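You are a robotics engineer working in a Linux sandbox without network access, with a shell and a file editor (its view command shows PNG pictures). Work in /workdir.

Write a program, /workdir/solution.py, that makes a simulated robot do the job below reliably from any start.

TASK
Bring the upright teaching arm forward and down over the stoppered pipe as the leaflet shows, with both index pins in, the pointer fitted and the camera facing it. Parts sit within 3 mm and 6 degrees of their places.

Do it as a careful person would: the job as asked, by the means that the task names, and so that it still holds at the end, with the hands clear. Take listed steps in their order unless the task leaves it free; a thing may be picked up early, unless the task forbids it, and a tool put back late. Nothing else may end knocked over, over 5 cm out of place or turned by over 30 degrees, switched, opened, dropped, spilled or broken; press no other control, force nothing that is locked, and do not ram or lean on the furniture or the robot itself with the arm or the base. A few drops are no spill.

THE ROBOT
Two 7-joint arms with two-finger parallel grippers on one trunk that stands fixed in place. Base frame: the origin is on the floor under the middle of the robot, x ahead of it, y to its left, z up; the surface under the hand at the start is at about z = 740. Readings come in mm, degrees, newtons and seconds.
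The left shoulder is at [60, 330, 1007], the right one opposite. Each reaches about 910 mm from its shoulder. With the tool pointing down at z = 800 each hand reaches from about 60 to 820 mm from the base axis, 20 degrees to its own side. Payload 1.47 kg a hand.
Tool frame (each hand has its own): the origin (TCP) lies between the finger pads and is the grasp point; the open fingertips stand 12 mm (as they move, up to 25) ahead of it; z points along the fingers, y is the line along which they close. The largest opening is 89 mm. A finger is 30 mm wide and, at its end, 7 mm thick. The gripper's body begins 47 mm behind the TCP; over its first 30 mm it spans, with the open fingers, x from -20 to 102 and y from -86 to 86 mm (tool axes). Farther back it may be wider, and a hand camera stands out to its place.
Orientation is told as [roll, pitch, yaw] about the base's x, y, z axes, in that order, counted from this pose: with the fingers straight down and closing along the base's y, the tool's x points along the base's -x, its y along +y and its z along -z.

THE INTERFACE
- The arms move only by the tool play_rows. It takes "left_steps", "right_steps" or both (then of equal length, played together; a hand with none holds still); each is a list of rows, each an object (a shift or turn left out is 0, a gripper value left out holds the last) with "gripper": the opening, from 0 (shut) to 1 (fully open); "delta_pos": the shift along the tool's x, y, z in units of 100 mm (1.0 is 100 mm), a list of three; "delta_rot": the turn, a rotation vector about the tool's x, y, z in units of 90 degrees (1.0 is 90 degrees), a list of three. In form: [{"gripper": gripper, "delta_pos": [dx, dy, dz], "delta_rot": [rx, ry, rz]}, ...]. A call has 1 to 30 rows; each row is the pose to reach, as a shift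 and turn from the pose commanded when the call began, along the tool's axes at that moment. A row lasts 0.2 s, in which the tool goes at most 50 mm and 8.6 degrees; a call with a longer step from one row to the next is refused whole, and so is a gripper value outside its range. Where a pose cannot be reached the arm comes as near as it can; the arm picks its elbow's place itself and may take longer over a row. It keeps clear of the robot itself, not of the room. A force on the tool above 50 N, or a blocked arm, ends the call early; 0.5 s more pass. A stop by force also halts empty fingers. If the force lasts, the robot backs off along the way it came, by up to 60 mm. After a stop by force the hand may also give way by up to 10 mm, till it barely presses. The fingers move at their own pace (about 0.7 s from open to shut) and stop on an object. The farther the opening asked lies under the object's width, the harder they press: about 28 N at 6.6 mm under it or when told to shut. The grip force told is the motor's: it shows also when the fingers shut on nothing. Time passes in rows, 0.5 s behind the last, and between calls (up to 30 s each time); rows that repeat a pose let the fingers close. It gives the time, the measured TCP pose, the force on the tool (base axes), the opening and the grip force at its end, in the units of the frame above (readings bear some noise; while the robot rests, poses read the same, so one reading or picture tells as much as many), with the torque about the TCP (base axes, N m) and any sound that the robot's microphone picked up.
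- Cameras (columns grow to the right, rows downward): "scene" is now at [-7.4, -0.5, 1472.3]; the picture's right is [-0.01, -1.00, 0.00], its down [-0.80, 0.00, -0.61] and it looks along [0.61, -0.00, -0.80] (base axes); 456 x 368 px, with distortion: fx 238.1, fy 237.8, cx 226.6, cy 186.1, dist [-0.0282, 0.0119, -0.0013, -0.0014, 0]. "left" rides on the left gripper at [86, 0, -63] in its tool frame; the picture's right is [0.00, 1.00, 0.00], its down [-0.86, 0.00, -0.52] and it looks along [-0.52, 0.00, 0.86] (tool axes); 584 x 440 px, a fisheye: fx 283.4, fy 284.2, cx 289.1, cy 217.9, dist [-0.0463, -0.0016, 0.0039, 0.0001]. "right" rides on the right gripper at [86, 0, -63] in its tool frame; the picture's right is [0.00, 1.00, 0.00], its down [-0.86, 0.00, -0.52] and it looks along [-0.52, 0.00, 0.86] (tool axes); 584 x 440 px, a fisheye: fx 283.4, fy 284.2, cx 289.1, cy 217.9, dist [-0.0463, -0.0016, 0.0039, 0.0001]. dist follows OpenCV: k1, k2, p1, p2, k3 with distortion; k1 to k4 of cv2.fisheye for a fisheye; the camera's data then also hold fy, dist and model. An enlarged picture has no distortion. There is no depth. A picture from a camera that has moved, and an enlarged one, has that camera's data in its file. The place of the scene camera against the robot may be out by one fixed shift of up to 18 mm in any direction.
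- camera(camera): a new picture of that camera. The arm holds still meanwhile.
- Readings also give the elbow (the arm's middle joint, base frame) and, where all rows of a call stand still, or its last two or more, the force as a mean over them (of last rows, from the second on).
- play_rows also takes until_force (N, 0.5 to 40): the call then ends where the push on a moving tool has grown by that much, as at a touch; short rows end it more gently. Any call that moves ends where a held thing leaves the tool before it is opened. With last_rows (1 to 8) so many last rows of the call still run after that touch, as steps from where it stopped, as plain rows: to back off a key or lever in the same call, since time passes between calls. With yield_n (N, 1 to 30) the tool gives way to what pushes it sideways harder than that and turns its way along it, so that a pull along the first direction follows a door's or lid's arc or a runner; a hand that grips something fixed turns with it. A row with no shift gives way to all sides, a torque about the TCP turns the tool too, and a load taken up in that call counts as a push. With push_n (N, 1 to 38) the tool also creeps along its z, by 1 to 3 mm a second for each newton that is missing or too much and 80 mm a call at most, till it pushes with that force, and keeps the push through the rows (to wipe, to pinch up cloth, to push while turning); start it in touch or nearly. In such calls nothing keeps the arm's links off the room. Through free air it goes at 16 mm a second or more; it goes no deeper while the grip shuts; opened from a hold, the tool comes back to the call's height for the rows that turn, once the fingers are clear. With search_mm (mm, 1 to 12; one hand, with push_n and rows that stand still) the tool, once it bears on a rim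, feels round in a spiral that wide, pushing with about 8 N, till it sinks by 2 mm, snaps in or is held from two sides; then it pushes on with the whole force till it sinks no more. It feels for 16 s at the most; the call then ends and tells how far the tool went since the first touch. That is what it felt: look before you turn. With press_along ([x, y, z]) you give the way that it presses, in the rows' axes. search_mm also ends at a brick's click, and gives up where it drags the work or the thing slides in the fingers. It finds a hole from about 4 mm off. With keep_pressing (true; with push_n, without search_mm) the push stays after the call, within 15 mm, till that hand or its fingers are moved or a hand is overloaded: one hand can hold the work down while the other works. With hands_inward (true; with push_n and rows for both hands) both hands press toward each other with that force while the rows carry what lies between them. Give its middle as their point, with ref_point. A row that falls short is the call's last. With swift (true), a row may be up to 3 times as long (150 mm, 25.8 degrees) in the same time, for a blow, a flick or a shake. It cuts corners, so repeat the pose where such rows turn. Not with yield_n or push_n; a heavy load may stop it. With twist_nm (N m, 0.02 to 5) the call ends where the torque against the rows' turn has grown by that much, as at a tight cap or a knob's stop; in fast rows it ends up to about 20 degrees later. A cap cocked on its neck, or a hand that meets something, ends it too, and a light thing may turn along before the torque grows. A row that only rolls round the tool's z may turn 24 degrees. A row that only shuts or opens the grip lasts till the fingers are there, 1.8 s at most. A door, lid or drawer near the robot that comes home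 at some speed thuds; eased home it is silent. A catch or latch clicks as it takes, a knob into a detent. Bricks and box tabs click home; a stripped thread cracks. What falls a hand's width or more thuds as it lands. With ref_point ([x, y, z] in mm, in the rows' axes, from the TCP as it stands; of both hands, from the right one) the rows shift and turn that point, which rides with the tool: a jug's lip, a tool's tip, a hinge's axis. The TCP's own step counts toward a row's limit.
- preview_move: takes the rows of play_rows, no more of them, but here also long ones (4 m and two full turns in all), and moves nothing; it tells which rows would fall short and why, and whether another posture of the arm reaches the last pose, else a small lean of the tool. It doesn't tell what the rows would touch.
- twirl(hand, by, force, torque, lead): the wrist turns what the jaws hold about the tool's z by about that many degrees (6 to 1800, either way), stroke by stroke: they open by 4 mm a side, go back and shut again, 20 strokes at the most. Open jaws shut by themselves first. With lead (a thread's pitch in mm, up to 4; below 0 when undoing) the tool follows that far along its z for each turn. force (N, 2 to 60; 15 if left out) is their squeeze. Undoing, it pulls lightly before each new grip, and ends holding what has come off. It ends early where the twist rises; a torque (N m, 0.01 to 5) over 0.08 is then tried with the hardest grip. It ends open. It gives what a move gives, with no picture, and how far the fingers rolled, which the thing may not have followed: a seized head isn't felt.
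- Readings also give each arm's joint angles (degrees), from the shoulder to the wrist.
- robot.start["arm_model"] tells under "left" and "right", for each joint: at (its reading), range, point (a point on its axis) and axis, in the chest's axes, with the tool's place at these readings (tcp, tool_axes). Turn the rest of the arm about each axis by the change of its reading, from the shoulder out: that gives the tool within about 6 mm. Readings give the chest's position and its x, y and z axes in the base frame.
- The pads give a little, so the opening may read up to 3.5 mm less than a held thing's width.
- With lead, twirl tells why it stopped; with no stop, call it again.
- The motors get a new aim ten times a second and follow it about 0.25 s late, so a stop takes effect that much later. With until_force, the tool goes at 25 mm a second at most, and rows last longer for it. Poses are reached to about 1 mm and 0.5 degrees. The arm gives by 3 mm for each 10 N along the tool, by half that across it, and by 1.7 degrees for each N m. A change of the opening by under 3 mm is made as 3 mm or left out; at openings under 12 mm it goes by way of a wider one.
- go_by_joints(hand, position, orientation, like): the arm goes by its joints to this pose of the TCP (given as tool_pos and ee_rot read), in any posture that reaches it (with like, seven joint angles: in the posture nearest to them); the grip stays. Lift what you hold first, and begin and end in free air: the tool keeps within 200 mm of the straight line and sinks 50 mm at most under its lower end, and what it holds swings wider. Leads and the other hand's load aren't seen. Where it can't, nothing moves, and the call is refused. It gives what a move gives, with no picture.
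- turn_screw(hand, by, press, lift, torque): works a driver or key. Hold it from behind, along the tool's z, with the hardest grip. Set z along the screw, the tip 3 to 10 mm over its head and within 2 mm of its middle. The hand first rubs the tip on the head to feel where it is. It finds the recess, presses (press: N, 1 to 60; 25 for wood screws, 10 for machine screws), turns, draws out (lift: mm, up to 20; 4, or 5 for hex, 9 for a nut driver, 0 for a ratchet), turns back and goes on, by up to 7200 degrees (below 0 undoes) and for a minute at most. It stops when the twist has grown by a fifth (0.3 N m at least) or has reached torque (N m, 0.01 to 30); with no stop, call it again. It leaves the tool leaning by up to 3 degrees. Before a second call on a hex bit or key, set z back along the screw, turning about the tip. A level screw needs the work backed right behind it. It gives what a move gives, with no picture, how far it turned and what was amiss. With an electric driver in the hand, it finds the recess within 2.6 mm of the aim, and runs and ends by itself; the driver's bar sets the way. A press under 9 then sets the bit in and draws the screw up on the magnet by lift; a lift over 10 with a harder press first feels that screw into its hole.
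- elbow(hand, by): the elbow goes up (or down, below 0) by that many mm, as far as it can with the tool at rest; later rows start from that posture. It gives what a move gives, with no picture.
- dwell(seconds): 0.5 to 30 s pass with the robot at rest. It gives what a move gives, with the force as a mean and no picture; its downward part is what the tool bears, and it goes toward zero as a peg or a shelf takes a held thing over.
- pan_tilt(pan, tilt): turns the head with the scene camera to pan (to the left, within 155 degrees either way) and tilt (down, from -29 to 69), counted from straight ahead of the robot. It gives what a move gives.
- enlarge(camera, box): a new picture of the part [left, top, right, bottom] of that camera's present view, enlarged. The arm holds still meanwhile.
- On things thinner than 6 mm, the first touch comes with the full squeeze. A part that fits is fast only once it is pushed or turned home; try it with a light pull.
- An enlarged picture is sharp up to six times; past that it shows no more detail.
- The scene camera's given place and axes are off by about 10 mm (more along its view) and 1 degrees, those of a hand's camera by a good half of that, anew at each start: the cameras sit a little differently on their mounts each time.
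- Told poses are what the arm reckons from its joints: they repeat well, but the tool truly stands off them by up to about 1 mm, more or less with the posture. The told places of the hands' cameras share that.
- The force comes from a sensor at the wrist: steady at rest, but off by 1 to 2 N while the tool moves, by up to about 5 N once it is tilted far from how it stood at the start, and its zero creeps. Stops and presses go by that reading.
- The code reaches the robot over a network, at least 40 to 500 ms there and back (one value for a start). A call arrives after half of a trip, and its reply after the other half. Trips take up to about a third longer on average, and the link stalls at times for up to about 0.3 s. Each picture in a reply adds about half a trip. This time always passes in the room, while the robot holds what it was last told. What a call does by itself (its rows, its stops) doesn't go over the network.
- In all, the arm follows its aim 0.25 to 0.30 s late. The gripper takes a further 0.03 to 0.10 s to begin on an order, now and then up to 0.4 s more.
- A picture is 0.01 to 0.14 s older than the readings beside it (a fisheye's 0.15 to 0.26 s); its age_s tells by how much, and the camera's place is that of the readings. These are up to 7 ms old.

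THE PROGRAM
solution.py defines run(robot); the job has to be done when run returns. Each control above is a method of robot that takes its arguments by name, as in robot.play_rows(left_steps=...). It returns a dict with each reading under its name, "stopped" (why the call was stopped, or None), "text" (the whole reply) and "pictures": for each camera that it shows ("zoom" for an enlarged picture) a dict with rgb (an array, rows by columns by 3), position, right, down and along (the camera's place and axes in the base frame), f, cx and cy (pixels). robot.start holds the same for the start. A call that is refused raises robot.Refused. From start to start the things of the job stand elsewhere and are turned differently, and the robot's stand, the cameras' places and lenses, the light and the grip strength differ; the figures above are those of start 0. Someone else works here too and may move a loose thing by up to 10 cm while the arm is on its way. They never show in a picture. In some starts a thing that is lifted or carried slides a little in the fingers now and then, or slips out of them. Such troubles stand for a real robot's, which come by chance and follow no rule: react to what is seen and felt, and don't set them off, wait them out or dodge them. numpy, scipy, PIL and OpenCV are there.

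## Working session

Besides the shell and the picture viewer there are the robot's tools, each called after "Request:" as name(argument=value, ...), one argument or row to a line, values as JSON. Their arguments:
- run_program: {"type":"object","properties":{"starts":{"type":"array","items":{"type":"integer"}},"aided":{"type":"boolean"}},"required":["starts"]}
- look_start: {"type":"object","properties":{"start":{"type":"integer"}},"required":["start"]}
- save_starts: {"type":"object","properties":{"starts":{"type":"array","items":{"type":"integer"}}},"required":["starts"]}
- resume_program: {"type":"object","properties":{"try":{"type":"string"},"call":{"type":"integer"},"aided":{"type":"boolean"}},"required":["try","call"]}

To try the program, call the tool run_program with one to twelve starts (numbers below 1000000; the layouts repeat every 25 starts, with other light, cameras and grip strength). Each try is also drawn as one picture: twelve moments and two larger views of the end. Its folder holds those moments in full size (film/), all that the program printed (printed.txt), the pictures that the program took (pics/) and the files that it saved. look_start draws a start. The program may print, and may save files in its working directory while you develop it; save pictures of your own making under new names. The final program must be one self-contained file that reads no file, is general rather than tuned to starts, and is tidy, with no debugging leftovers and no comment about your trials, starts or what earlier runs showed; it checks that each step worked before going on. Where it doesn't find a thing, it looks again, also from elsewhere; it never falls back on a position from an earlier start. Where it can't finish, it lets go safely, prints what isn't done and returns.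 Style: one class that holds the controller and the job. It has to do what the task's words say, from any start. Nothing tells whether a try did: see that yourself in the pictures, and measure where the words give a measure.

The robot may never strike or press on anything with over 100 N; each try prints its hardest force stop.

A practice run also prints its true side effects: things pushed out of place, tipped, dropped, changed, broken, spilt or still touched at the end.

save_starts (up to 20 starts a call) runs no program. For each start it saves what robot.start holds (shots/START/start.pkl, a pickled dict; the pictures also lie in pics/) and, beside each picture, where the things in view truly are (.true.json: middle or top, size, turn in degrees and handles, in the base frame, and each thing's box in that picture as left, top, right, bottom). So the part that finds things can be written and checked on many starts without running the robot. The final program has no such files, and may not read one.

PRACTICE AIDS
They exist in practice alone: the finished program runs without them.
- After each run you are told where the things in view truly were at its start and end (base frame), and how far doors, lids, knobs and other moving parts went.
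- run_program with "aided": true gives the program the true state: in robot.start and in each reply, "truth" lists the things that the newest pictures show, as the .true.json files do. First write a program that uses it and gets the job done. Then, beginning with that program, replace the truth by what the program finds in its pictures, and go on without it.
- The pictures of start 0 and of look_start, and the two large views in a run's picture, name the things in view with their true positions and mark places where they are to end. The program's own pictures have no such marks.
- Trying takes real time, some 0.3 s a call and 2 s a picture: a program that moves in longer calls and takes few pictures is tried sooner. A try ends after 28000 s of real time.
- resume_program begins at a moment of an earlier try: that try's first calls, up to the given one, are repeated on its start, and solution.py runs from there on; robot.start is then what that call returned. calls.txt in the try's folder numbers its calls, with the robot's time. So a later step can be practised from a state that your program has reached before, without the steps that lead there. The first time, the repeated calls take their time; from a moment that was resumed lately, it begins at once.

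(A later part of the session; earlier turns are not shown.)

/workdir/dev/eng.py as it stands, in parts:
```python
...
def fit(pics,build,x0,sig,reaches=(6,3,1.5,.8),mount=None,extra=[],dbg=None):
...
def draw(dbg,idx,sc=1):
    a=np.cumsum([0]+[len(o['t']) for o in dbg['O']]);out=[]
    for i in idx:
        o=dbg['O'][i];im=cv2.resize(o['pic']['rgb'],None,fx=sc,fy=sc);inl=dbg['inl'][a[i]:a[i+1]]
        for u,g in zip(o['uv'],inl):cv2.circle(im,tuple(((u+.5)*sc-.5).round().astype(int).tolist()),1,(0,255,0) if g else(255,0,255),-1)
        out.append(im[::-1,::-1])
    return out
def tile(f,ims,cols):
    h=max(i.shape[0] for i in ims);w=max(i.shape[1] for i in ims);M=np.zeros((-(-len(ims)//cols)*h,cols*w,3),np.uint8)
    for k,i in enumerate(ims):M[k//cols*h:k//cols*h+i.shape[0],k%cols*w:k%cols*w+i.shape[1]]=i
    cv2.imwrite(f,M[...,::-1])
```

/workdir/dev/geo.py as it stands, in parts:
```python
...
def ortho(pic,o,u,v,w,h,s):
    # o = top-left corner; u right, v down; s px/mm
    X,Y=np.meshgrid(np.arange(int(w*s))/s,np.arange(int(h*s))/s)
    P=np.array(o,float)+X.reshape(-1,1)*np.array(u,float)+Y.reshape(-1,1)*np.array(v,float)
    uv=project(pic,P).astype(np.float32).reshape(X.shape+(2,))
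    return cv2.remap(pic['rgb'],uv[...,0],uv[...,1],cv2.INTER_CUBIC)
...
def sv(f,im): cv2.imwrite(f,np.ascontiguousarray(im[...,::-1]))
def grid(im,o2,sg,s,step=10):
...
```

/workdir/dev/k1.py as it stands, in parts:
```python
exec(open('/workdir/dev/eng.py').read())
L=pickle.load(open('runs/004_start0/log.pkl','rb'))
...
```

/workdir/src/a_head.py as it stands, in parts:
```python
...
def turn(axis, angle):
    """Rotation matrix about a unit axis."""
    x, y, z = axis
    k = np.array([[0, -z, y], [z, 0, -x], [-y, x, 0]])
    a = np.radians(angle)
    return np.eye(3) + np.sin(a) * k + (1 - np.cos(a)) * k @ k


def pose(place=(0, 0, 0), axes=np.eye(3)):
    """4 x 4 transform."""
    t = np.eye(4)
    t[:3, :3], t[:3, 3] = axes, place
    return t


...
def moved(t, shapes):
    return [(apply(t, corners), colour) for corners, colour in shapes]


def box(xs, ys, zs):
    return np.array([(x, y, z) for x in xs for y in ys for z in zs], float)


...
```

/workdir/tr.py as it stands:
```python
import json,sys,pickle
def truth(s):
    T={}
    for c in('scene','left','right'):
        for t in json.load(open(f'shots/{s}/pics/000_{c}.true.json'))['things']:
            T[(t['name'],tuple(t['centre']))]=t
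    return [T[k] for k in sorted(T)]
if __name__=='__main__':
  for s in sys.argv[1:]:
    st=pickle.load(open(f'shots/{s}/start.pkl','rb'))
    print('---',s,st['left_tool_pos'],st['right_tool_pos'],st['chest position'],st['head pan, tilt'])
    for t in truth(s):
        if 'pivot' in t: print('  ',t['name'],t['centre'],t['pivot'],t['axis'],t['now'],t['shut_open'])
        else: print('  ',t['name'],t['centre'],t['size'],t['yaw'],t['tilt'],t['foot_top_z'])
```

View /workdir/m.png

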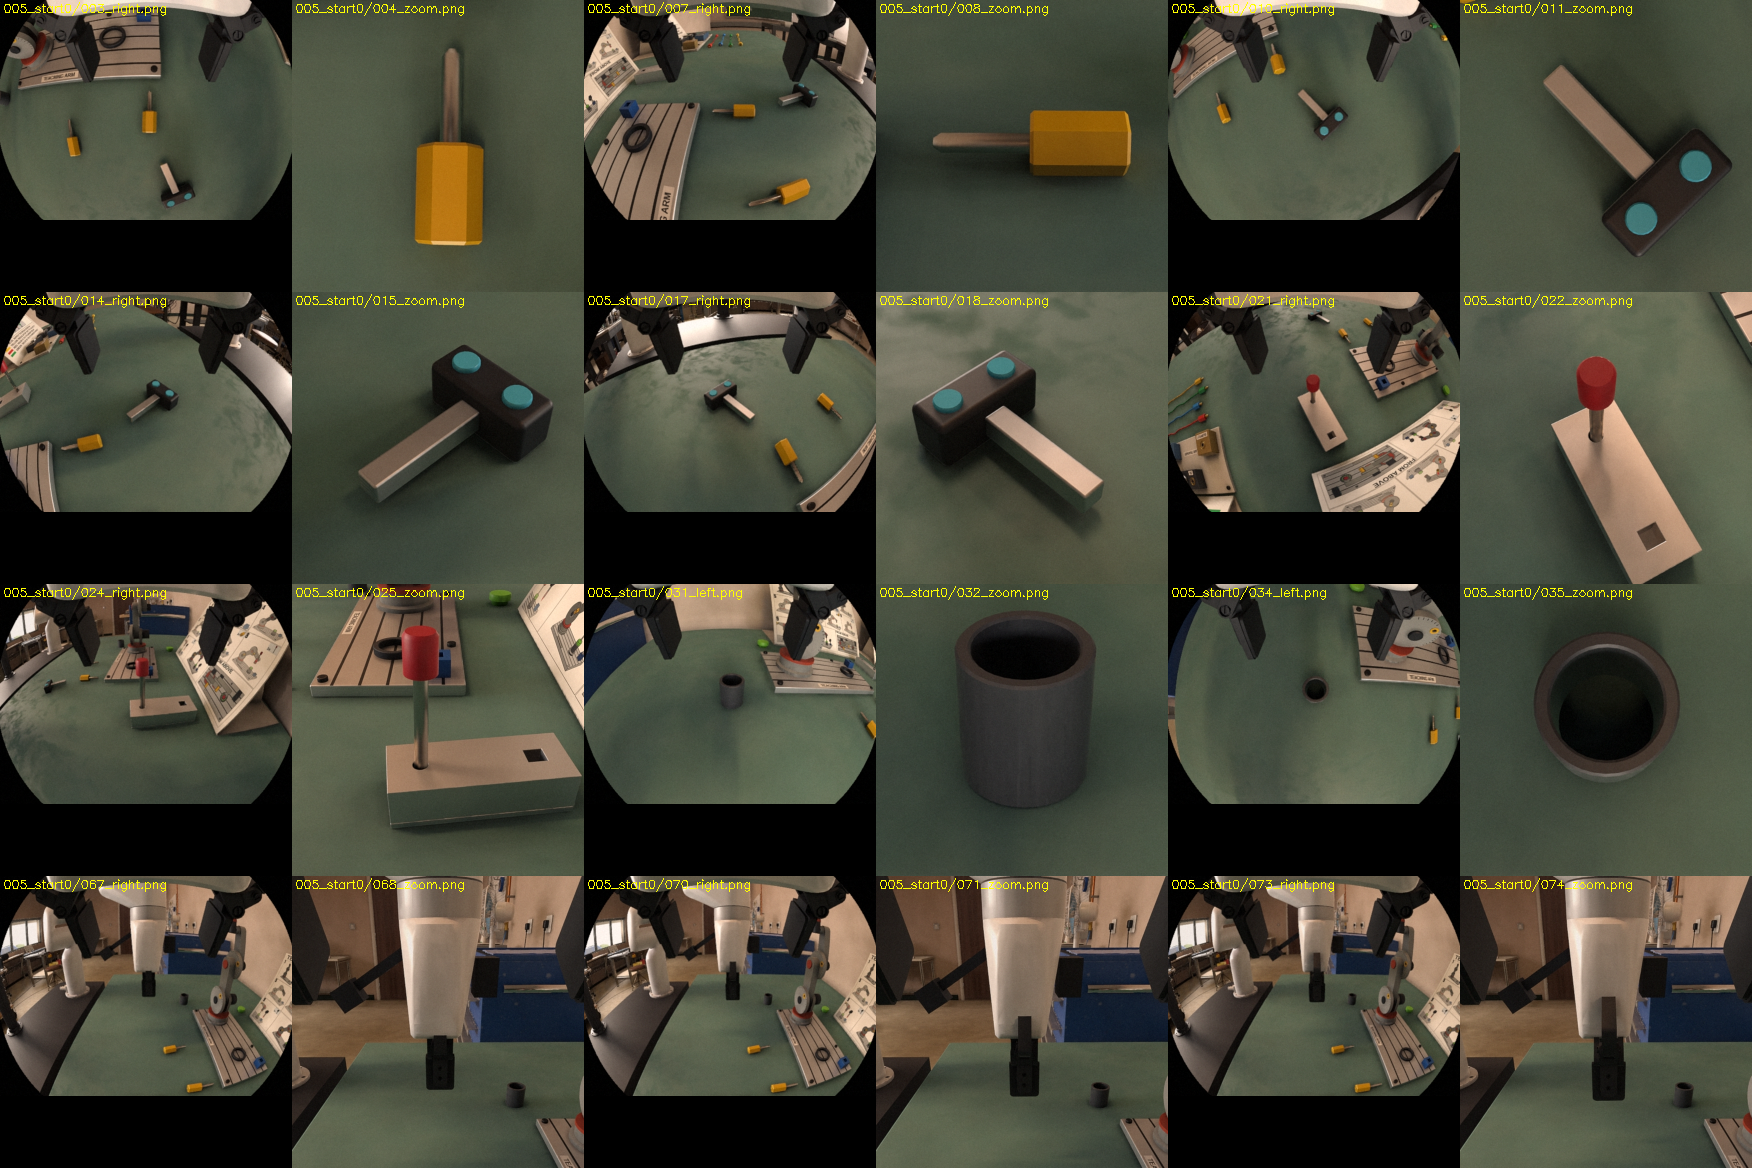

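```bash
cd /workdir; cat > dev/lm.py <<'E'
import sys,pickle,cv2,numpy as np
exec(open('/workdir/dev/eng.py').read())
ims=[]
for r in sys.argv[1:]:
    L=pickle.load(open(f'runs/{r}/log.pkl','rb'))
    for i,p in enumerate(L):
        im=np.ascontiguousarray(p['rgb'][::-1,::-1]);im=cv2.resize(im,None,fx=.42,fy=.42,interpolation=cv2.INTER_AREA)
        cv2.putText(im,f'{r[:3]}:{i}',(3,12),0,.4,(255,255,0));ims.append(im)
tile('m.png',ims,7)
E
python3 dev/lm.py 007_start0 008_start0 010_start0
```

```text
(no output)
```

View /workdir/m.png

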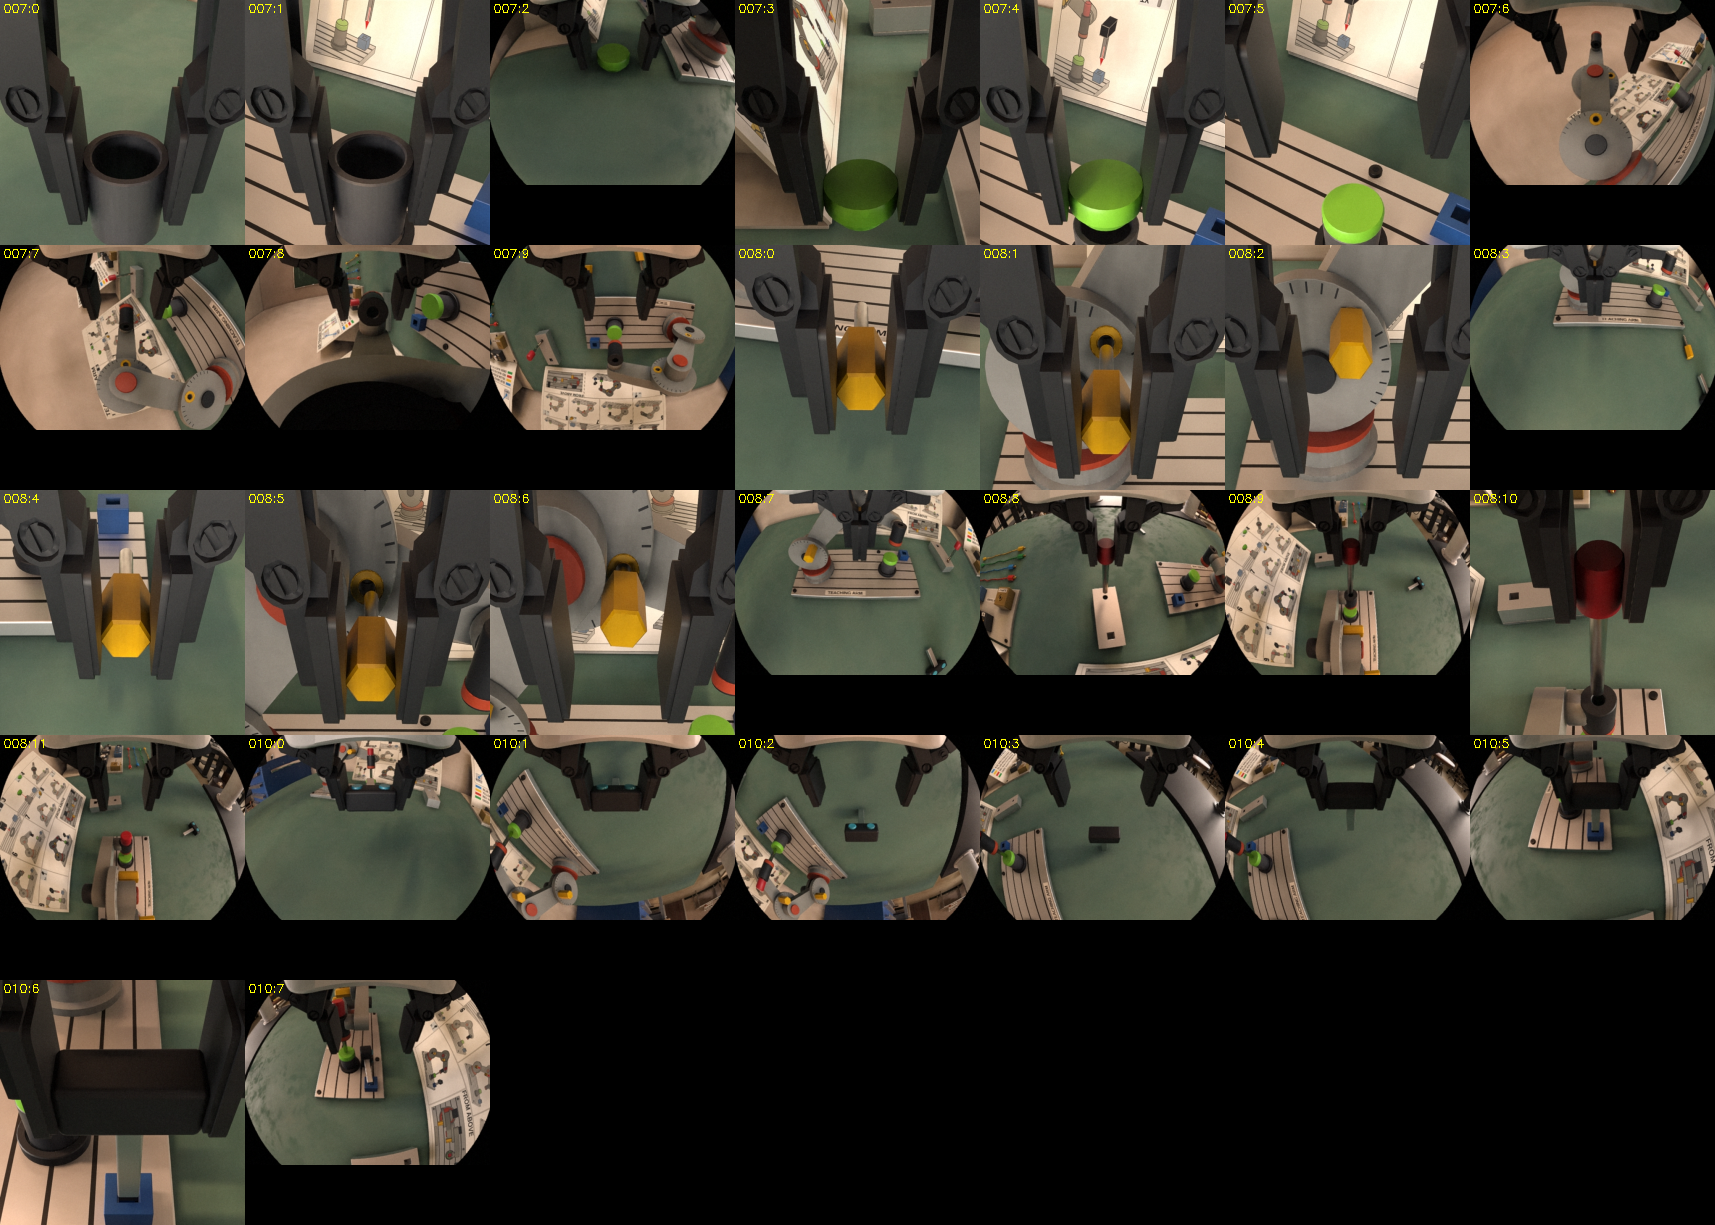

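```bash
cd /workdir; python3 -c "
import pickle,numpy as np
np.set_printoptions(precision=2,suppress=True,linewidth=150)
st=pickle.load(open('shots/0/start.pkl','rb'))
for h in('left','right'):
    m=st['arm_model'][h]
    for k in m: print(h,k,np.array(m[k]).tolist())
print([k for k in st])
for s in range(12):
    st=pickle.load(open(f'shots/{s}/start.pkl','rb'));print(st['left_joint angles'],st['right_joint angles'])
print({k:v for k,v in st['pictures']['scene'].items() if k!='rgb'})
print({k:v for k,v in st['pictures']['left'].items() if k!='rgb'})
"; python3 tr.py 0 1 2 9 | grep -v -e teaching -e pin -e pipe -e camera -e pointer; grep -h -o '"name": "[^"]*"' shots/*/pics/*.true.json | sort | uniq -c; tail -25 runs/010_start0/printed.txt | cut -c1-260
```

```text
left at [63.79, -32.82, -24.77, 118.28, -13.14, 91.97, -137.91]
left range [[-175.0, 175.0], [-116.0, 118.0], [-175.0, 175.0], [-3.0, 181.0], [-175.0, 175.0], [-95.0, 178.0], [-175.0, 175.0]]
left point [[60.0, 330.0, 0.0], [60.0, 330.0, 0.0], [-10.1, 472.5, 246.2], [27.3, 446.3, 272.1], [291.0, 231.5, 359.5], [291.0, 231.5, 359.5], [347.4, 180.5, 262.6]]
left axis [[0.0, 0.0, -1.0], [0.8972, 0.4416, 0.0], [0.2394, -0.4863, -0.8404], [0.6592, 0.7169, -0.2271], [-0.7412, 0.6704, -0.0352], [0.6708, 0.7417, 0.0001], [-0.0007, 0.0004, 1.0]]
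left slides [False, False, False, False, False, False, False]
left tcp [347.5, 180.4, 112.8]
left tool_axes [[-1.0, 0.0007, -0.0007], [0.0007, 1.0, -0.0004], [0.0007, -0.0004, -1.0]]
right at [58.26, -21.55, -19.55, 109.44, -7.08, 90.94, -140.08]
right range [[-175.0, 175.0], [-116.0, 118.0], [-175.0, 175.0], [-3.0, 181.0], [-175.0, 175.0], [-95.0, 178.0], [-175.0, 175.0]]
right point [[60.0, -330.0, 0.0], [60.0, -330.0, 0.0], [3.4, -421.5, 272.5], [42.5, -391.6, 290.7], [310.5, -180.3, 373.3], [310.5, -180.3, 373.3], [368.9, -131.6, 276.4]]
right axis [[0.0, 0.0, 1.0], [-0.8504, 0.5261, 0.0], [-0.1932, -0.3123, 0.9301], [-0.6376, 0.7605, 0.1229], [0.7675, 0.6408, 0.0168], [-0.6409, 0.7676, -0.0003], [0.0005, 0.0, -1.0]]
right slides [False, False, False, False, False, False, False]
right tcp [369.0, -131.6, 126.6]
right tool_axes [[-1.0, 0.001, -0.0005], [0.001, 1.0, 0.0], [0.0005, 0.0, -1.0]]
['stopped', 'text', 't', 'left_tool_pos', 'left_ee_rot', 'left_force', 'left_ft_torque', 'left_opening', 'left_grip_force', 'left_joint angles', 'left_elbow', 'right_tool_pos', 'right_ee_rot', 'right_force', 'right_ft_torque', 'right_opening', 'right_grip_force', 'right_joint angles', 'right_elbow', 'chest position', 'chest axes', 'head pan, tilt', 'pictures', 'arm_model']
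[63.8, -32.8, -24.8, 118.3, -13.1, 92.0, -137.9] [58.3, -21.5, -19.6, 109.4, -7.1, 90.9, -140.1]
[76.0, -42.3, -41.8, 121.8, -26.8, 92.1, -138.4] [36.4, -7.1, -7.1, 113.2, -0.9, 73.8, -150.4]
[38.3, -20.4, -15.6, 123.6, -5.5, 76.3, -155.2] [63.1, -23.1, -23.2, 109.6, -9.0, 91.8, -138.7]
[81.8, -21.1, -47.8, 114.0, -15.7, 81.0, -141.6] [64.7, -29.9, -25.1, 116.6, -12.2, 90.8, -137.7]
[83.0, -41.0, -46.5, 121.4, -28.4, 89.5, -135.2] [46.4, -15.4, -8.3, 111.6, -2.3, 83.6, -141.4]
[38.8, -18.7, -15.3, 123.4, -5.0, 74.6, -154.5] [78.7, -34.3, -45.4, 121.6, -23.9, 84.5, -138.8]
[62.4, -25.1, -23.0, 113.0, -9.5, 90.4, -138.8] [46.9, -14.3, -8.3, 108.9, -2.1, 85.3, -140.9]
[40.2, -18.6, -5.0, 109.9, -1.6, 88.6, -144.5] [78.7, -34.0, -44.4, 118.7, -23.1, 87.2, -139.3]
[68.7, -32.8, -38.2, 118.9, -19.6, 88.1, -144.1] [45.4, -14.1, -7.1, 107.6, -1.8, 86.3, -141.4]
[60.5, -24.6, -22.0, 115.8, -9.0, 87.2, -139.0] [-54.5, -14.6, 7.7, 108.3, 1.9, 86.2, 132.8]
[38.9, -16.9, -14.2, 116.9, -4.2, 79.5, -154.0] [61.8, -24.1, -22.6, 113.0, -9.2, 89.6, -138.9]
[67.3, -34.3, -37.5, 120.6, -20.1, 88.1, -144.3] [35.4, -10.4, 3.7, 106.5, 0.7, 83.7, -141.0]
{'position': array([  -4.9,    1.2, 1475.4]), 'right': array([ 0.01, -1.  ,  0.  ]), 'down': array([-0.78, -0.01, -0.63]), 'along': array([ 0.63,  0.01, -0.78]), 'f': 208.3, 'cx': 226.6, 'cy': 186.1, 'fy': 208.1, 'dist': array([-0.03,  0.01, -0.  , -0.  ,  0.  ]), 'model': 'radial', 'age_s': 0.027}
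{'position': array([ 308.4,  239.3, 1150.4]), 'right': array([0., 1., 0.]), 'down': array([ 0.86, -0.  ,  0.52]), 'along': array([ 0.52, -0.  , -0.86]), 'f': 283.4, 'cx': 289.1, 'cy': 217.9, 'fy': 284.2, 'dist': array([-0.05, -0.  ,  0.  ,  0.  ]), 'model': 'fisheye', 'age_s': 0.16}
--- 0 [347.5, 180.2, 1119.6] [368.9, -131.8, 1133.5] [-0.1, 0.0, 1007.1] [-0.3, 52.7]
--- 1 [388.2, 252.7, 1084.7] [447.9, -116.2, 1036.6] [0.0, -0.3, 1007.1] [7.6, 48.8]
   tool holder [466.0, -151.0, 754.0] [44.0, 110.0, 28.0] -125.0 0 [740.0, 768.0]
--- 2 [415.8, 202.3, 1045.3] [367.3, -137.0, 1136.1] [0.0, 0.0, 1006.7] [-5.4, 50.6]
--- 9 [366.4, 141.0, 1106.8] [341.2, -615.2, 1110.9] [0.0, -0.0, 1007.1] [-13.9, 54.2]
   blue hose plug [552.0, -609.0, 747.0] [15.0, 17.0, 39.0] 90.0 90 [740.0, 755.0]
   green hose plug [510.0, -585.0, 747.0] [15.0, 17.0, 39.0] 90.0 90 [740.0, 755.0]
   red hose plug [594.0, -585.0, 747.0] [15.0, 17.0, 39.0] 90.0 90 [740.0, 755.0]
   yellow hose plug [468.0, -609.0, 747.0] [15.0, 17.0, 39.0] 90.0 90 [740.0, 755.0]
      3 "name": "blue hose plug"
      3 "name": "green hose plug"
     72 "name": "index pin"
     36 "name": "mast camera"
     36 "name": "pipe stopper"
     36 "name": "practice pipe"
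      3 "name": "red hose plug"
     36 "name": "teach pointer"
     36 "name": "teaching forearm"
     36 "name": "teaching upper arm"
     36 "name": "teaching wrist"
     27 "name": "tool holder"
      3 "name": "yellow hose plug"
t229 right [424.2, -56.6, 809.7] [-1.0, 69.8, -111.1]  err [ 0.  -0.6  0.7] rerr 0.4 F [0.5, -0.6, -1.2] T [0.13, 0.03, 0.14] op 48.0 27.8 J [-47, 64, 46, 151, -56, -37, -42]  
[([429.0, -41.0, 781.0], 70.0, 0, [746.0, 816.0])]
t231 right [423.9, -56.4, 803.6] [0.3, 70.0, -109.9]  err [-0.3 -0.4  4.6] rerr 0.2 F [0.5, -0.3, 0.0] T [0.08, 0.03, 0.11] op 48.0 28.0 J [-46, 65, 45, 150, -56, -38, -44] stopped in row 9 (right hand): the force on the tool changed by as much as  
[([429.0, -41.0, 775.0], 70.0, 0, [740.0, 810.0])]
t232 right [423.8, -56.4, 803.6] [0.3, 70.0, -109.9]  F [0.4, -0.6, -0.4] T [0.09, 0.05, 0.13] op 52.8 0.1 J [-46, 65, 45, 150, -56, -38, -44]  
[([429.0, -41.0, 775.0], 70.0, 0, [740.0, 810.0])]
t233 right [423.8, -56.4, 803.6] [0.3, 70.0, -109.9]  F [0.4, -0.6, -0.5] T [0.1, 0.04, 0.14] op 75.9 0.0 J [-46, 65, 45, 150, -56, -38, -44]  
t235 right [402.0, -118.3, 827.8] [0.6, 70.0, -109.7]  err [ 0.7 -0.1  0.3] rerr 0.3 F [0.5, -0.4, -0.7] T [0.12, 0.03, 0.13] op 75.9 0.0 J [-65, 62, 46, 155, -78, -29, -31]  
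[([429.0, -41.0, 775.0], 70.0, 0, [740.0, 810.0])]
t237 right [430.1, -40.1, 900.1] [-0.4, 0.2, -109.9]  err [ 0.1 -0.1  0.1] rerr 0.5 F [0.8, -0.6, -0.8] T [0.1, 0.1, 0.01] op 75.9 0.0 J [-39, 30, 85, 121, -34, 61, -7]  
t240 right [430.6, -40.7, 815.6] [0.0, -0.1, -109.8]  err [ 0.6 -0.7 -0.4] rerr 0.2 F [0.5, -0.1, -0.3] T [0.01, 0.07, 0.01] op 75.9 0.0 J [-27, 34, 69, 125, -43, 50, -2]  
t241 right [430.6, -40.7, 815.6] [0.0, -0.1, -109.8]  F [0.6, 0.0, -0.6] T [0.01, 0.09, 0.01] op 52.8 0.1 J [-27, 34, 69, 125, -43, 50, -2]  
t242 right [430.6, -40.7, 815.8] [0.0, -0.1, -109.8]  F [0.5, 0.1, -0.4] T [-0.01, 0.07, 0.01] op 48.0 27.6 J [-27, 34, 69, 125, -43, 50, -2]  
[([431.0, -41.0, 775.0], 70.0, 0, [740.0, 810.0])]
t244 right [428.7, -39.5, 900.1] [-0.1, 0.1, -110.2]  err [-1.3  0.5  0.1] rerr 0.2 F [0.7, -0.2, -0.7] T [0.02, 0.09, 0.01] op 48.0 27.5 J [-39, 29, 84, 122, -33, 60, -7]  
t246 right [480.5, -199.9, 920.3] [0.3, 0.4, 170.1]  err [0.5 0.1 0.3] rerr 0.5 F [0.5, -0.1, -0.7] T [0.04, 0.06, 0.01] op 48.0 27.4 J [-80, 15, 101, 127, -19, 57, 42]  
t249 right [668.0, -200.4, 879.9] [0.4, -0.4, 89.9]  err [ 0.  -0.4 -0.1] rerr 0.6 F [0.3, 0.0, -1.1] T [0.0, 0.03, 0.02] op 48.0 27.5 J [-17, 41, 40, 83, -27, 66, 117]  
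t250 right [668.2, -105.8, 857.9] [-0.2, 0.1, 89.9]  err [ 0.2  0.2 -0.1] rerr 0.2 F [0.2, 0.4, -0.9] T [-0.03, 0.04, 0.0] op 48.0 27.3 J [-5, 48, 39, 75, -30, 67, 126]  
t253 right [668.7, -105.9, 852.9] [0.2, 0.1, 90.4]  err [ 0.7  0.1 -0.1] rerr 0.5 F [0.4, -0.4, -0.6] T [0.06, 0.06, 0.01] op 48.0 27.8 J [-5, 48, 39, 75, -30, 68, 126]  
[([668.0, -106.0, 812.0], -90.0, 1, [777.0, 847.0])]
t255 right [668.8, -105.8, 845.6] [0.1, 0.1, 90.4]  err [ 0.8  0.2 21.6] rerr 0.4 F [0.2, -0.3, 0.3] T [0.05, 0.01, 0.01] op 48.0 27.8 J [-5, 49, 38, 75, -31, 66, 126] stopped in row 8 (right hand): the force on the tool changed by as much as  
[([668.0, -106.0, 805.0], -90.0, 0, [770.0, 840.0])]
t256 right [668.8, -105.8, 845.5] [0.1, 0.1, 90.4]  F [0.2, -0.1, -0.2] T [0.03, 0.03, 0.02] op 62.0 0.0 J [-5, 49, 38, 75, -31, 66, 126]  
t257 right [666.9, -116.3, 897.6] [0.1, 0.1, 89.9]  err [-1.1 -0.3 -0.4] rerr 0.2 F [0.3, 0.2, -0.6] T [-0.03, 0.05, 0.01] op 62.0 0.0 J [-6, 44, 39, 74, -28, 72, 124]  
[([663.0, -76.0, 776.0], -173.0, 90, [752.0, 800.0])]
```

```bash
cd /workdir; python3 - <<'E'
import cv2,numpy as np
a=cv2.imread('runs/005_start0/pics/024_right.png')[::-1,::-1];b=cv2.imread('runs/005_start0/pics/067_right.png')[::-1,::-1];c=cv2.imread('shots/9/pics/000_right.png')[::-1,::-1];d=cv2.imread('shots/2/pics/000_left.png')[::-1,::-1]
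cv2.imwrite('m.png',np.vstack([np.hstack([a,b]),np.hstack([c,d])]))
E
```

```text
(no output)
```

View /workdir/m.png

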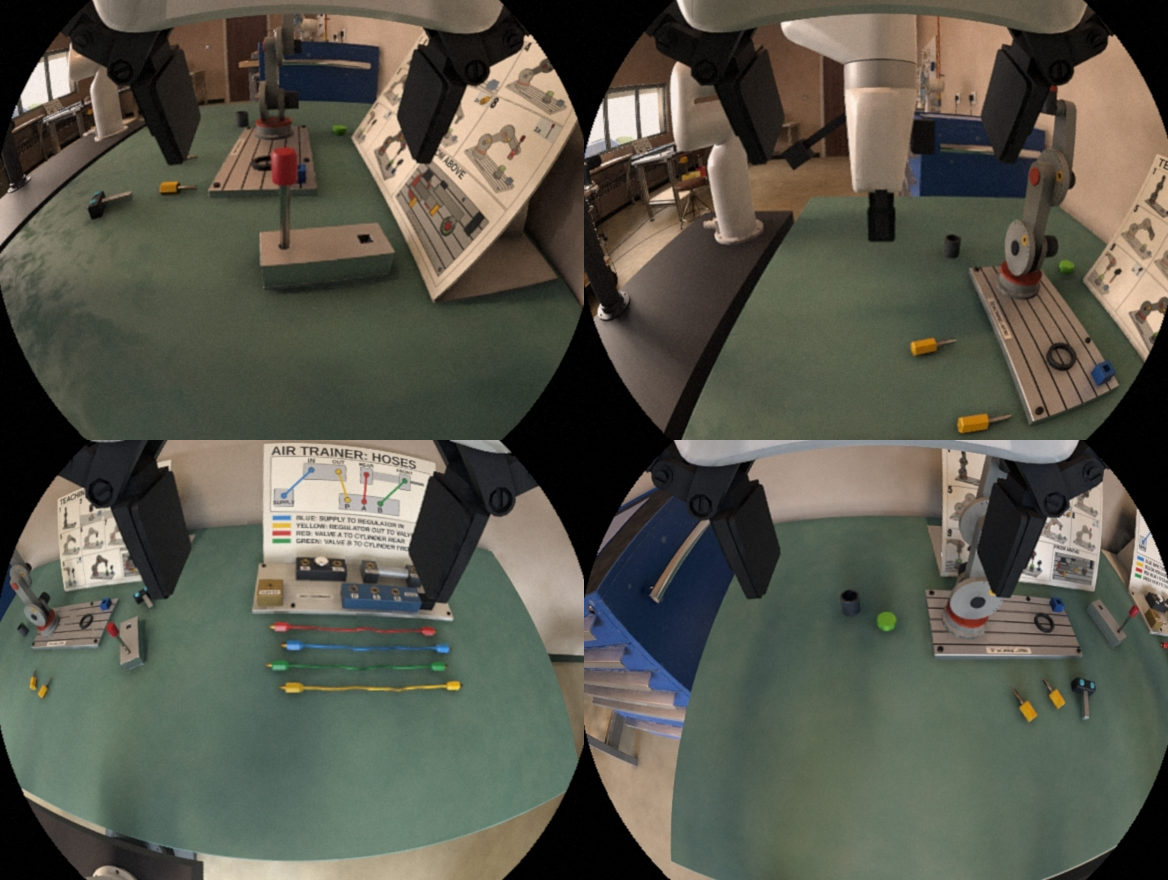

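```bash
cd /workdir; cat > dev/o4.py <<'E'
exec(open('/workdir/dev/geo.py').read())
import tr
ims=[]
for s in (0,1,2,4,9,11):
    st=pickle.load(open(f'shots/{s}/start.pkl','rb'));Y=[t for t in tr.truth(s) if 'pivot' in t][0]['pivot'][1]
    im=ortho(st['pictures']['scene'],(1050,Y+700,740),(0,-1,0),(-1,0,0),1600,950,.55)
    ims.append(grid(im,(700,1050-623),(-1,-1),.55,100))
sv('m.png',np.vstack([np.hstack(ims[i:i+2]) for i in(0,2,4)]))
E
PYTHONPATH=. python3 dev/o4.py
```

```text
Traceback (most recent call last):
  File "/workdir/dev/o4.py", line 1, in <module>
    exec(open('/workdir/dev/geo.py').read())
    ~~~~^^^^^^^^^^^^^^^^^^^^^^^^^^^^^^^^^^^^
  File "<string>", line 1, in <module>
  File "<string>", line 1, in <module>
ModuleNotFoundError: No module named 'cv2'
```

View /workdir/m.png

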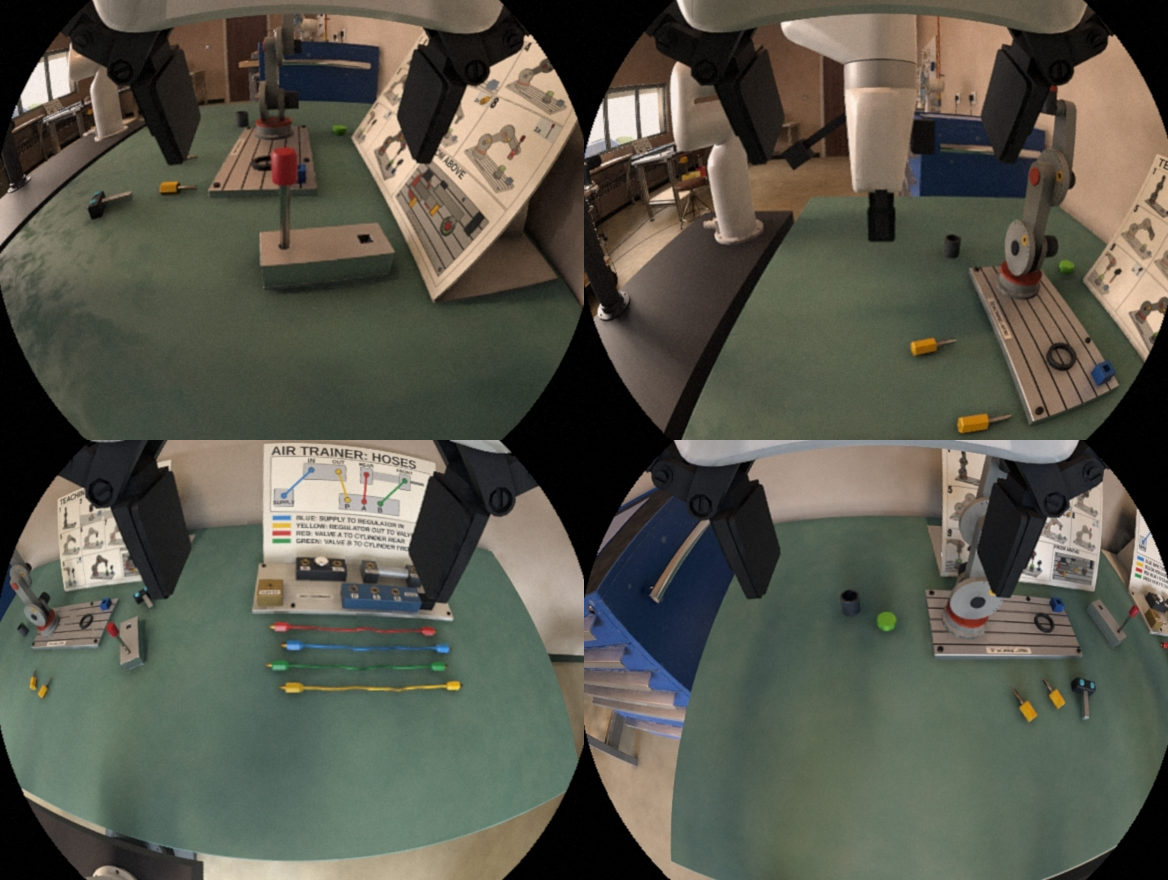

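```bash
cd /workdir; sed -i 's/^import tr$/import sys;sys.path.insert(0,"\/workdir");import tr/' dev/o4.py; python3 dev/o4.py && echo ok
```

```text
ok
```

View /workdir/m.png

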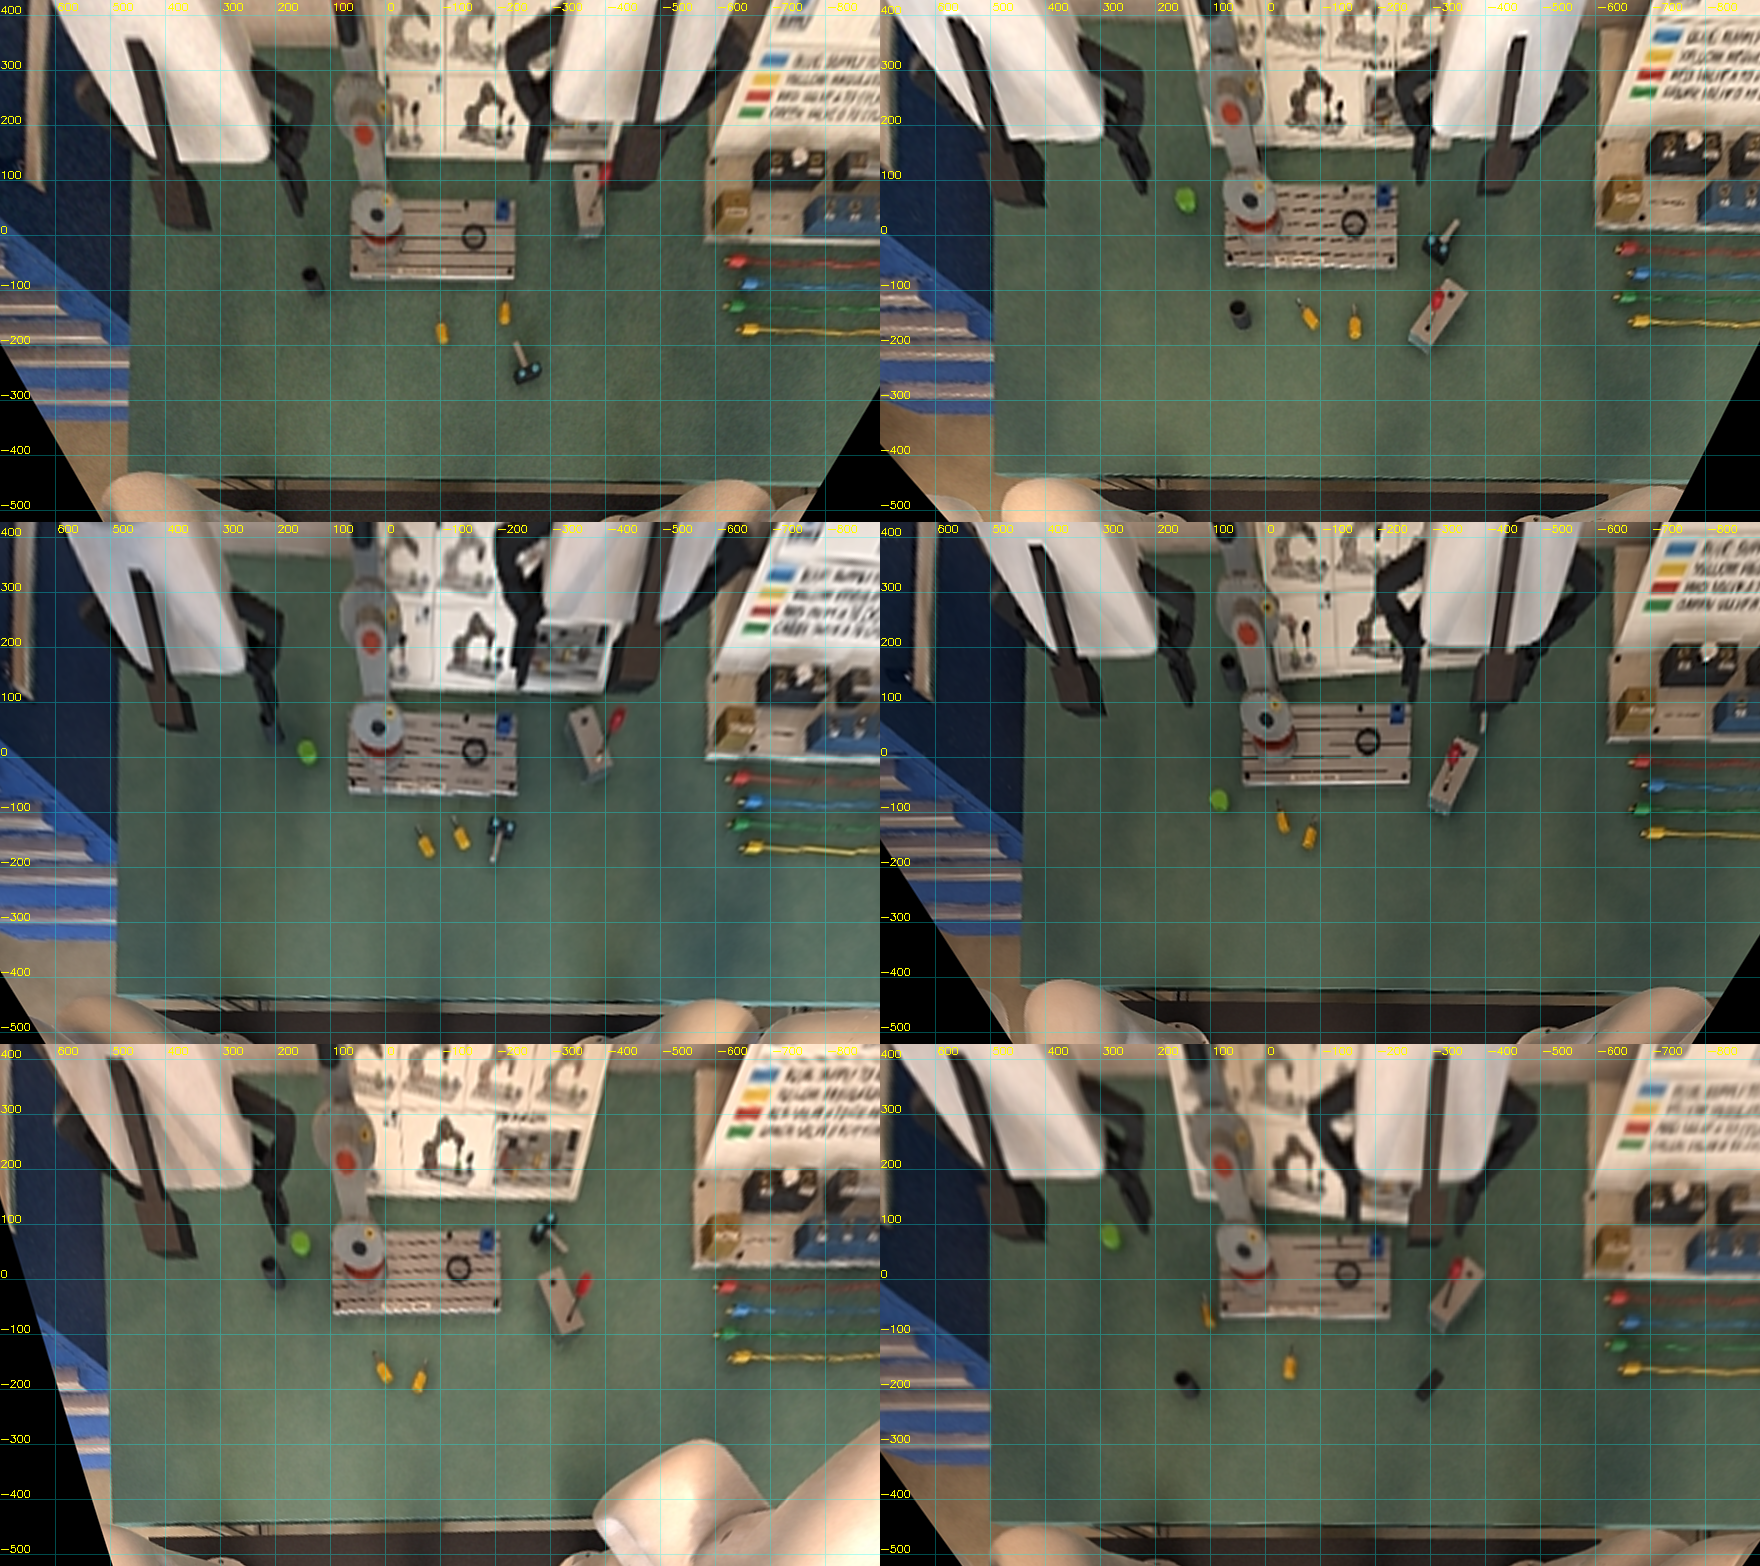

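```bash
cd /workdir; cat > dev/o5.py <<'E'
exec(open('/workdir/dev/eng.py').read())
M=dict(zip(('left','right'),pickle.load(open('dev/he0b.pkl','rb'))))
L=[p for r in('004','005','007','010') for p in pickle.load(open(f'runs/{r}_start0/log.pkl','rb')) if p.get('model')=='fisheye']
def build(x):
    a,b,yaw,w,h,lean,z0=x
    return moved(pose((a,b,740+z0),turn(Z,yaw)@turn(Y,lean)),[(box((0,),(-w/2,w/2),(0,h)),'any')])
dbg={}
best=None
for lean in(20,30,40):
  for h in(280,320):
    x,s=fit(L,build,[770,-85,0,400,h,lean,1],[30,30,5,30,40,10,3],(30,20,12,8,5,3,2),lambda x,p:M[p['hand']],dbg=dbg);print(x.round(1),s)
    if best is None or s>best[0]:best=(s,x)
x,s=fit(L,build,best[1],[30,30,5,30,40,10,3],(3,2),lambda x,p:M[p['hand']],dbg=dbg)
o=np.argsort([-len(o['t']) for o in dbg['O']])[[0,3,6,9,12,15]]
tile('m.png',draw(dbg,o,.8),3)
E
python3 dev/o5.py
```

```text
[ 7.803e+02 -1.020e+02  1.000e-01  4.204e+02  2.942e+02  2.990e+01
  3.600e+00] 0.4895418326693227
[ 780.7 -101.8   -0.   420.7  320.5   29.6    3.2] 0.4925074925074925
[ 780.8 -101.7   -0.   420.8  276.4   29.6    3.1] 0.5107018417122947
[780.6 -94.   -0.  405.2 294.5  29.8   3.4] 0.4667003027245207
[780.5 -94.    0.  405.2 240.5  29.7   3.4] 0.41122913505311076
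[ 780.6 -101.8   -0.   420.8  276.6   29.8    3.3] 0.5139303482587064
```

View /workdir/m.png

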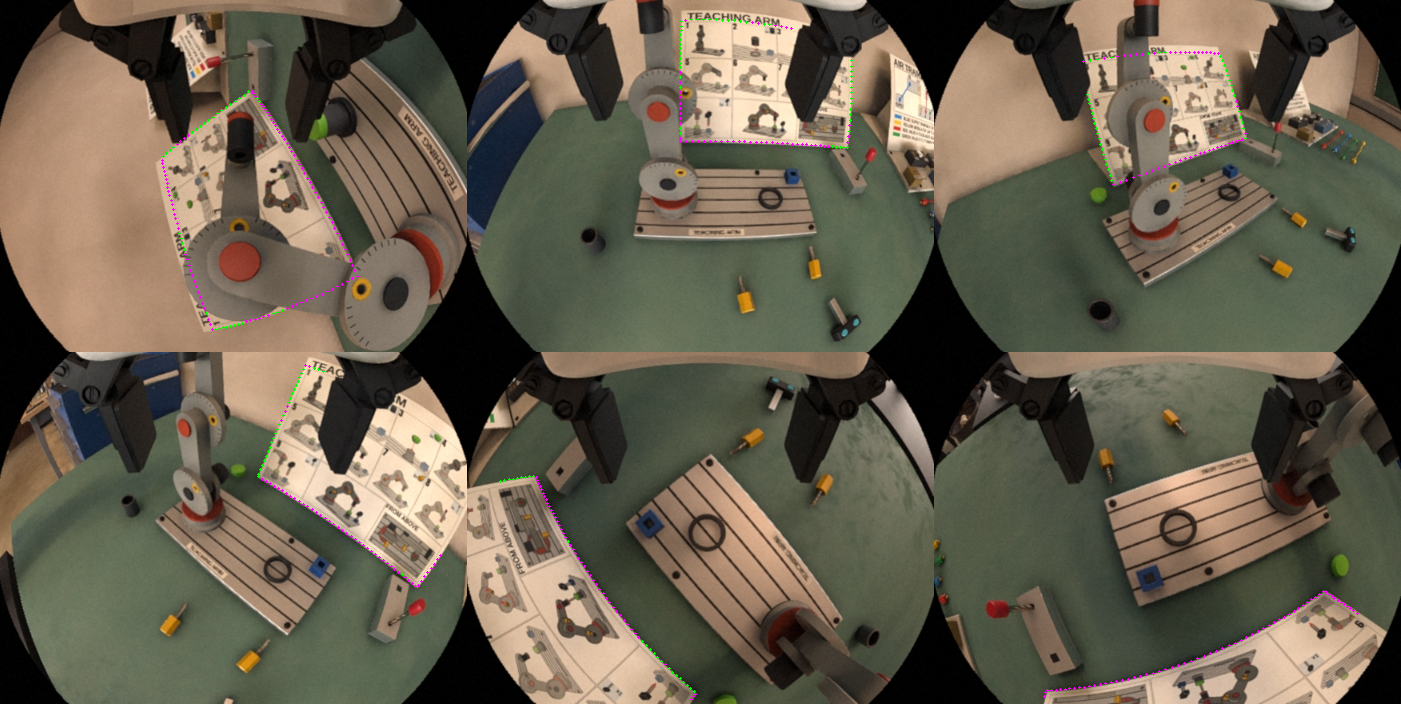

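```bash
cd /workdir; cat > dev/o6.py <<'E'
exec(open('/workdir/dev/eng.py').read())
import matplotlib
E
python3 -c "import matplotlib" 2>&1 | tail -1; cat > dev/o6.py <<'E'
exec(open('/workdir/dev/eng.py').read())
import json
# scatter of (a,b) for pixels in the boxes of things, all starts, hand cameras
W=420;ims=[]
for name in('index pin','pipe stopper','teach pointer','mast camera','practice pipe','teaching upper arm'):
    im=np.zeros((W,W,3),np.uint8)+30
    for t in np.arange(-1.5,2.6,.5):
        q=int((t+1.5)*100);cv2.line(im,(q,0),(q,W),(70,70,70) if t else(160,160,160));cv2.line(im,(0,W-q),(W,W-q),(70,70,70) if t else(160,160,160))
    for s in range(12):
        st=pickle.load(open(f'shots/{s}/start.pkl','rb'))
        for c in('left','right'):
            rgb=cv2.GaussianBlur(st['pictures'][c]['rgb'].astype(np.float32),(0,0),.8);lg=np.log(rgb+10)
            a=lg[...,0]-lg[...,1];b=lg[...,1]-lg[...,2];m=(b-a>.2)&(a<-.05)&(b>0)&(b<.6)
            a0,b0=np.median(a[m]),np.median(b[m])
            if name=='index pin':print(s,c,'%.2f %.2f %.2f'%(a0,b0,np.median(lg.mean(2)[m])),end=' | ')
            for t in json.load(open(f'shots/{s}/pics/000_{c}.true.json'))['things']:
                bx=[v for k,v in t.items() if 'box' in k]
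                if t['name']==name and bx and bx[0]:
                    l,tp,r,bt=map(int,bx[0]);sl=np.s_[max(tp-3,0):bt+4,max(l-3,0):r+4]
                    for aa,bb,col in zip(a[sl].ravel()-a0,b[sl].ravel()-b0,rgb[sl].reshape(-1,3)):
                        im[np.clip(int(W-(bb+1.5)*100),0,W-1),np.clip(int((aa+1.5)*100),0,W-1)]=np.minimum(col*1.5,255)
    cv2.putText(im,name,(5,15),0,.5,(255,255,255));ims.append(im)
tile('m.png',ims,3)
E
python3 dev/o6.py
```

```text
ModuleNotFoundError: No module named 'matplotlib'
0 left -0.11 0.21 4.51 | 0 right -0.09 0.21 4.49 | 1 left -0.11 0.20 4.50 | 1 right -0.12 0.22 4.38 | 2 left -0.14 0.15 4.60 | 2 right -0.11 0.14 4.59 | 3 left -0.14 0.15 4.49 | 3 right -0.15 0.15 4.60 | 4 left -0.14 0.15 4.33 | 4 right -0.11 0.17 4.55 | 5 left -0.10 0.19 4.70 | 5 right -0.10 0.17 4.73 | 6 left -0.11 0.20 4.55 | 6 right -0.11 0.21 4.67 | 7 left -0.09 0.20 4.68 | 7 right -0.14 0.15 4.79 | 8 left -0.13 0.18 4.50 | 8 right -0.13 0.16 4.53 | 9 left -0.15 0.15 4.63 | 9 right -0.19 0.13 4.70 | 10 left -0.13 0.16 4.66 | 10 right -0.12 0.16 4.66 | 11 left -0.15 0.17 4.60 | 11 right -0.13 0.17 4.64 | 
```

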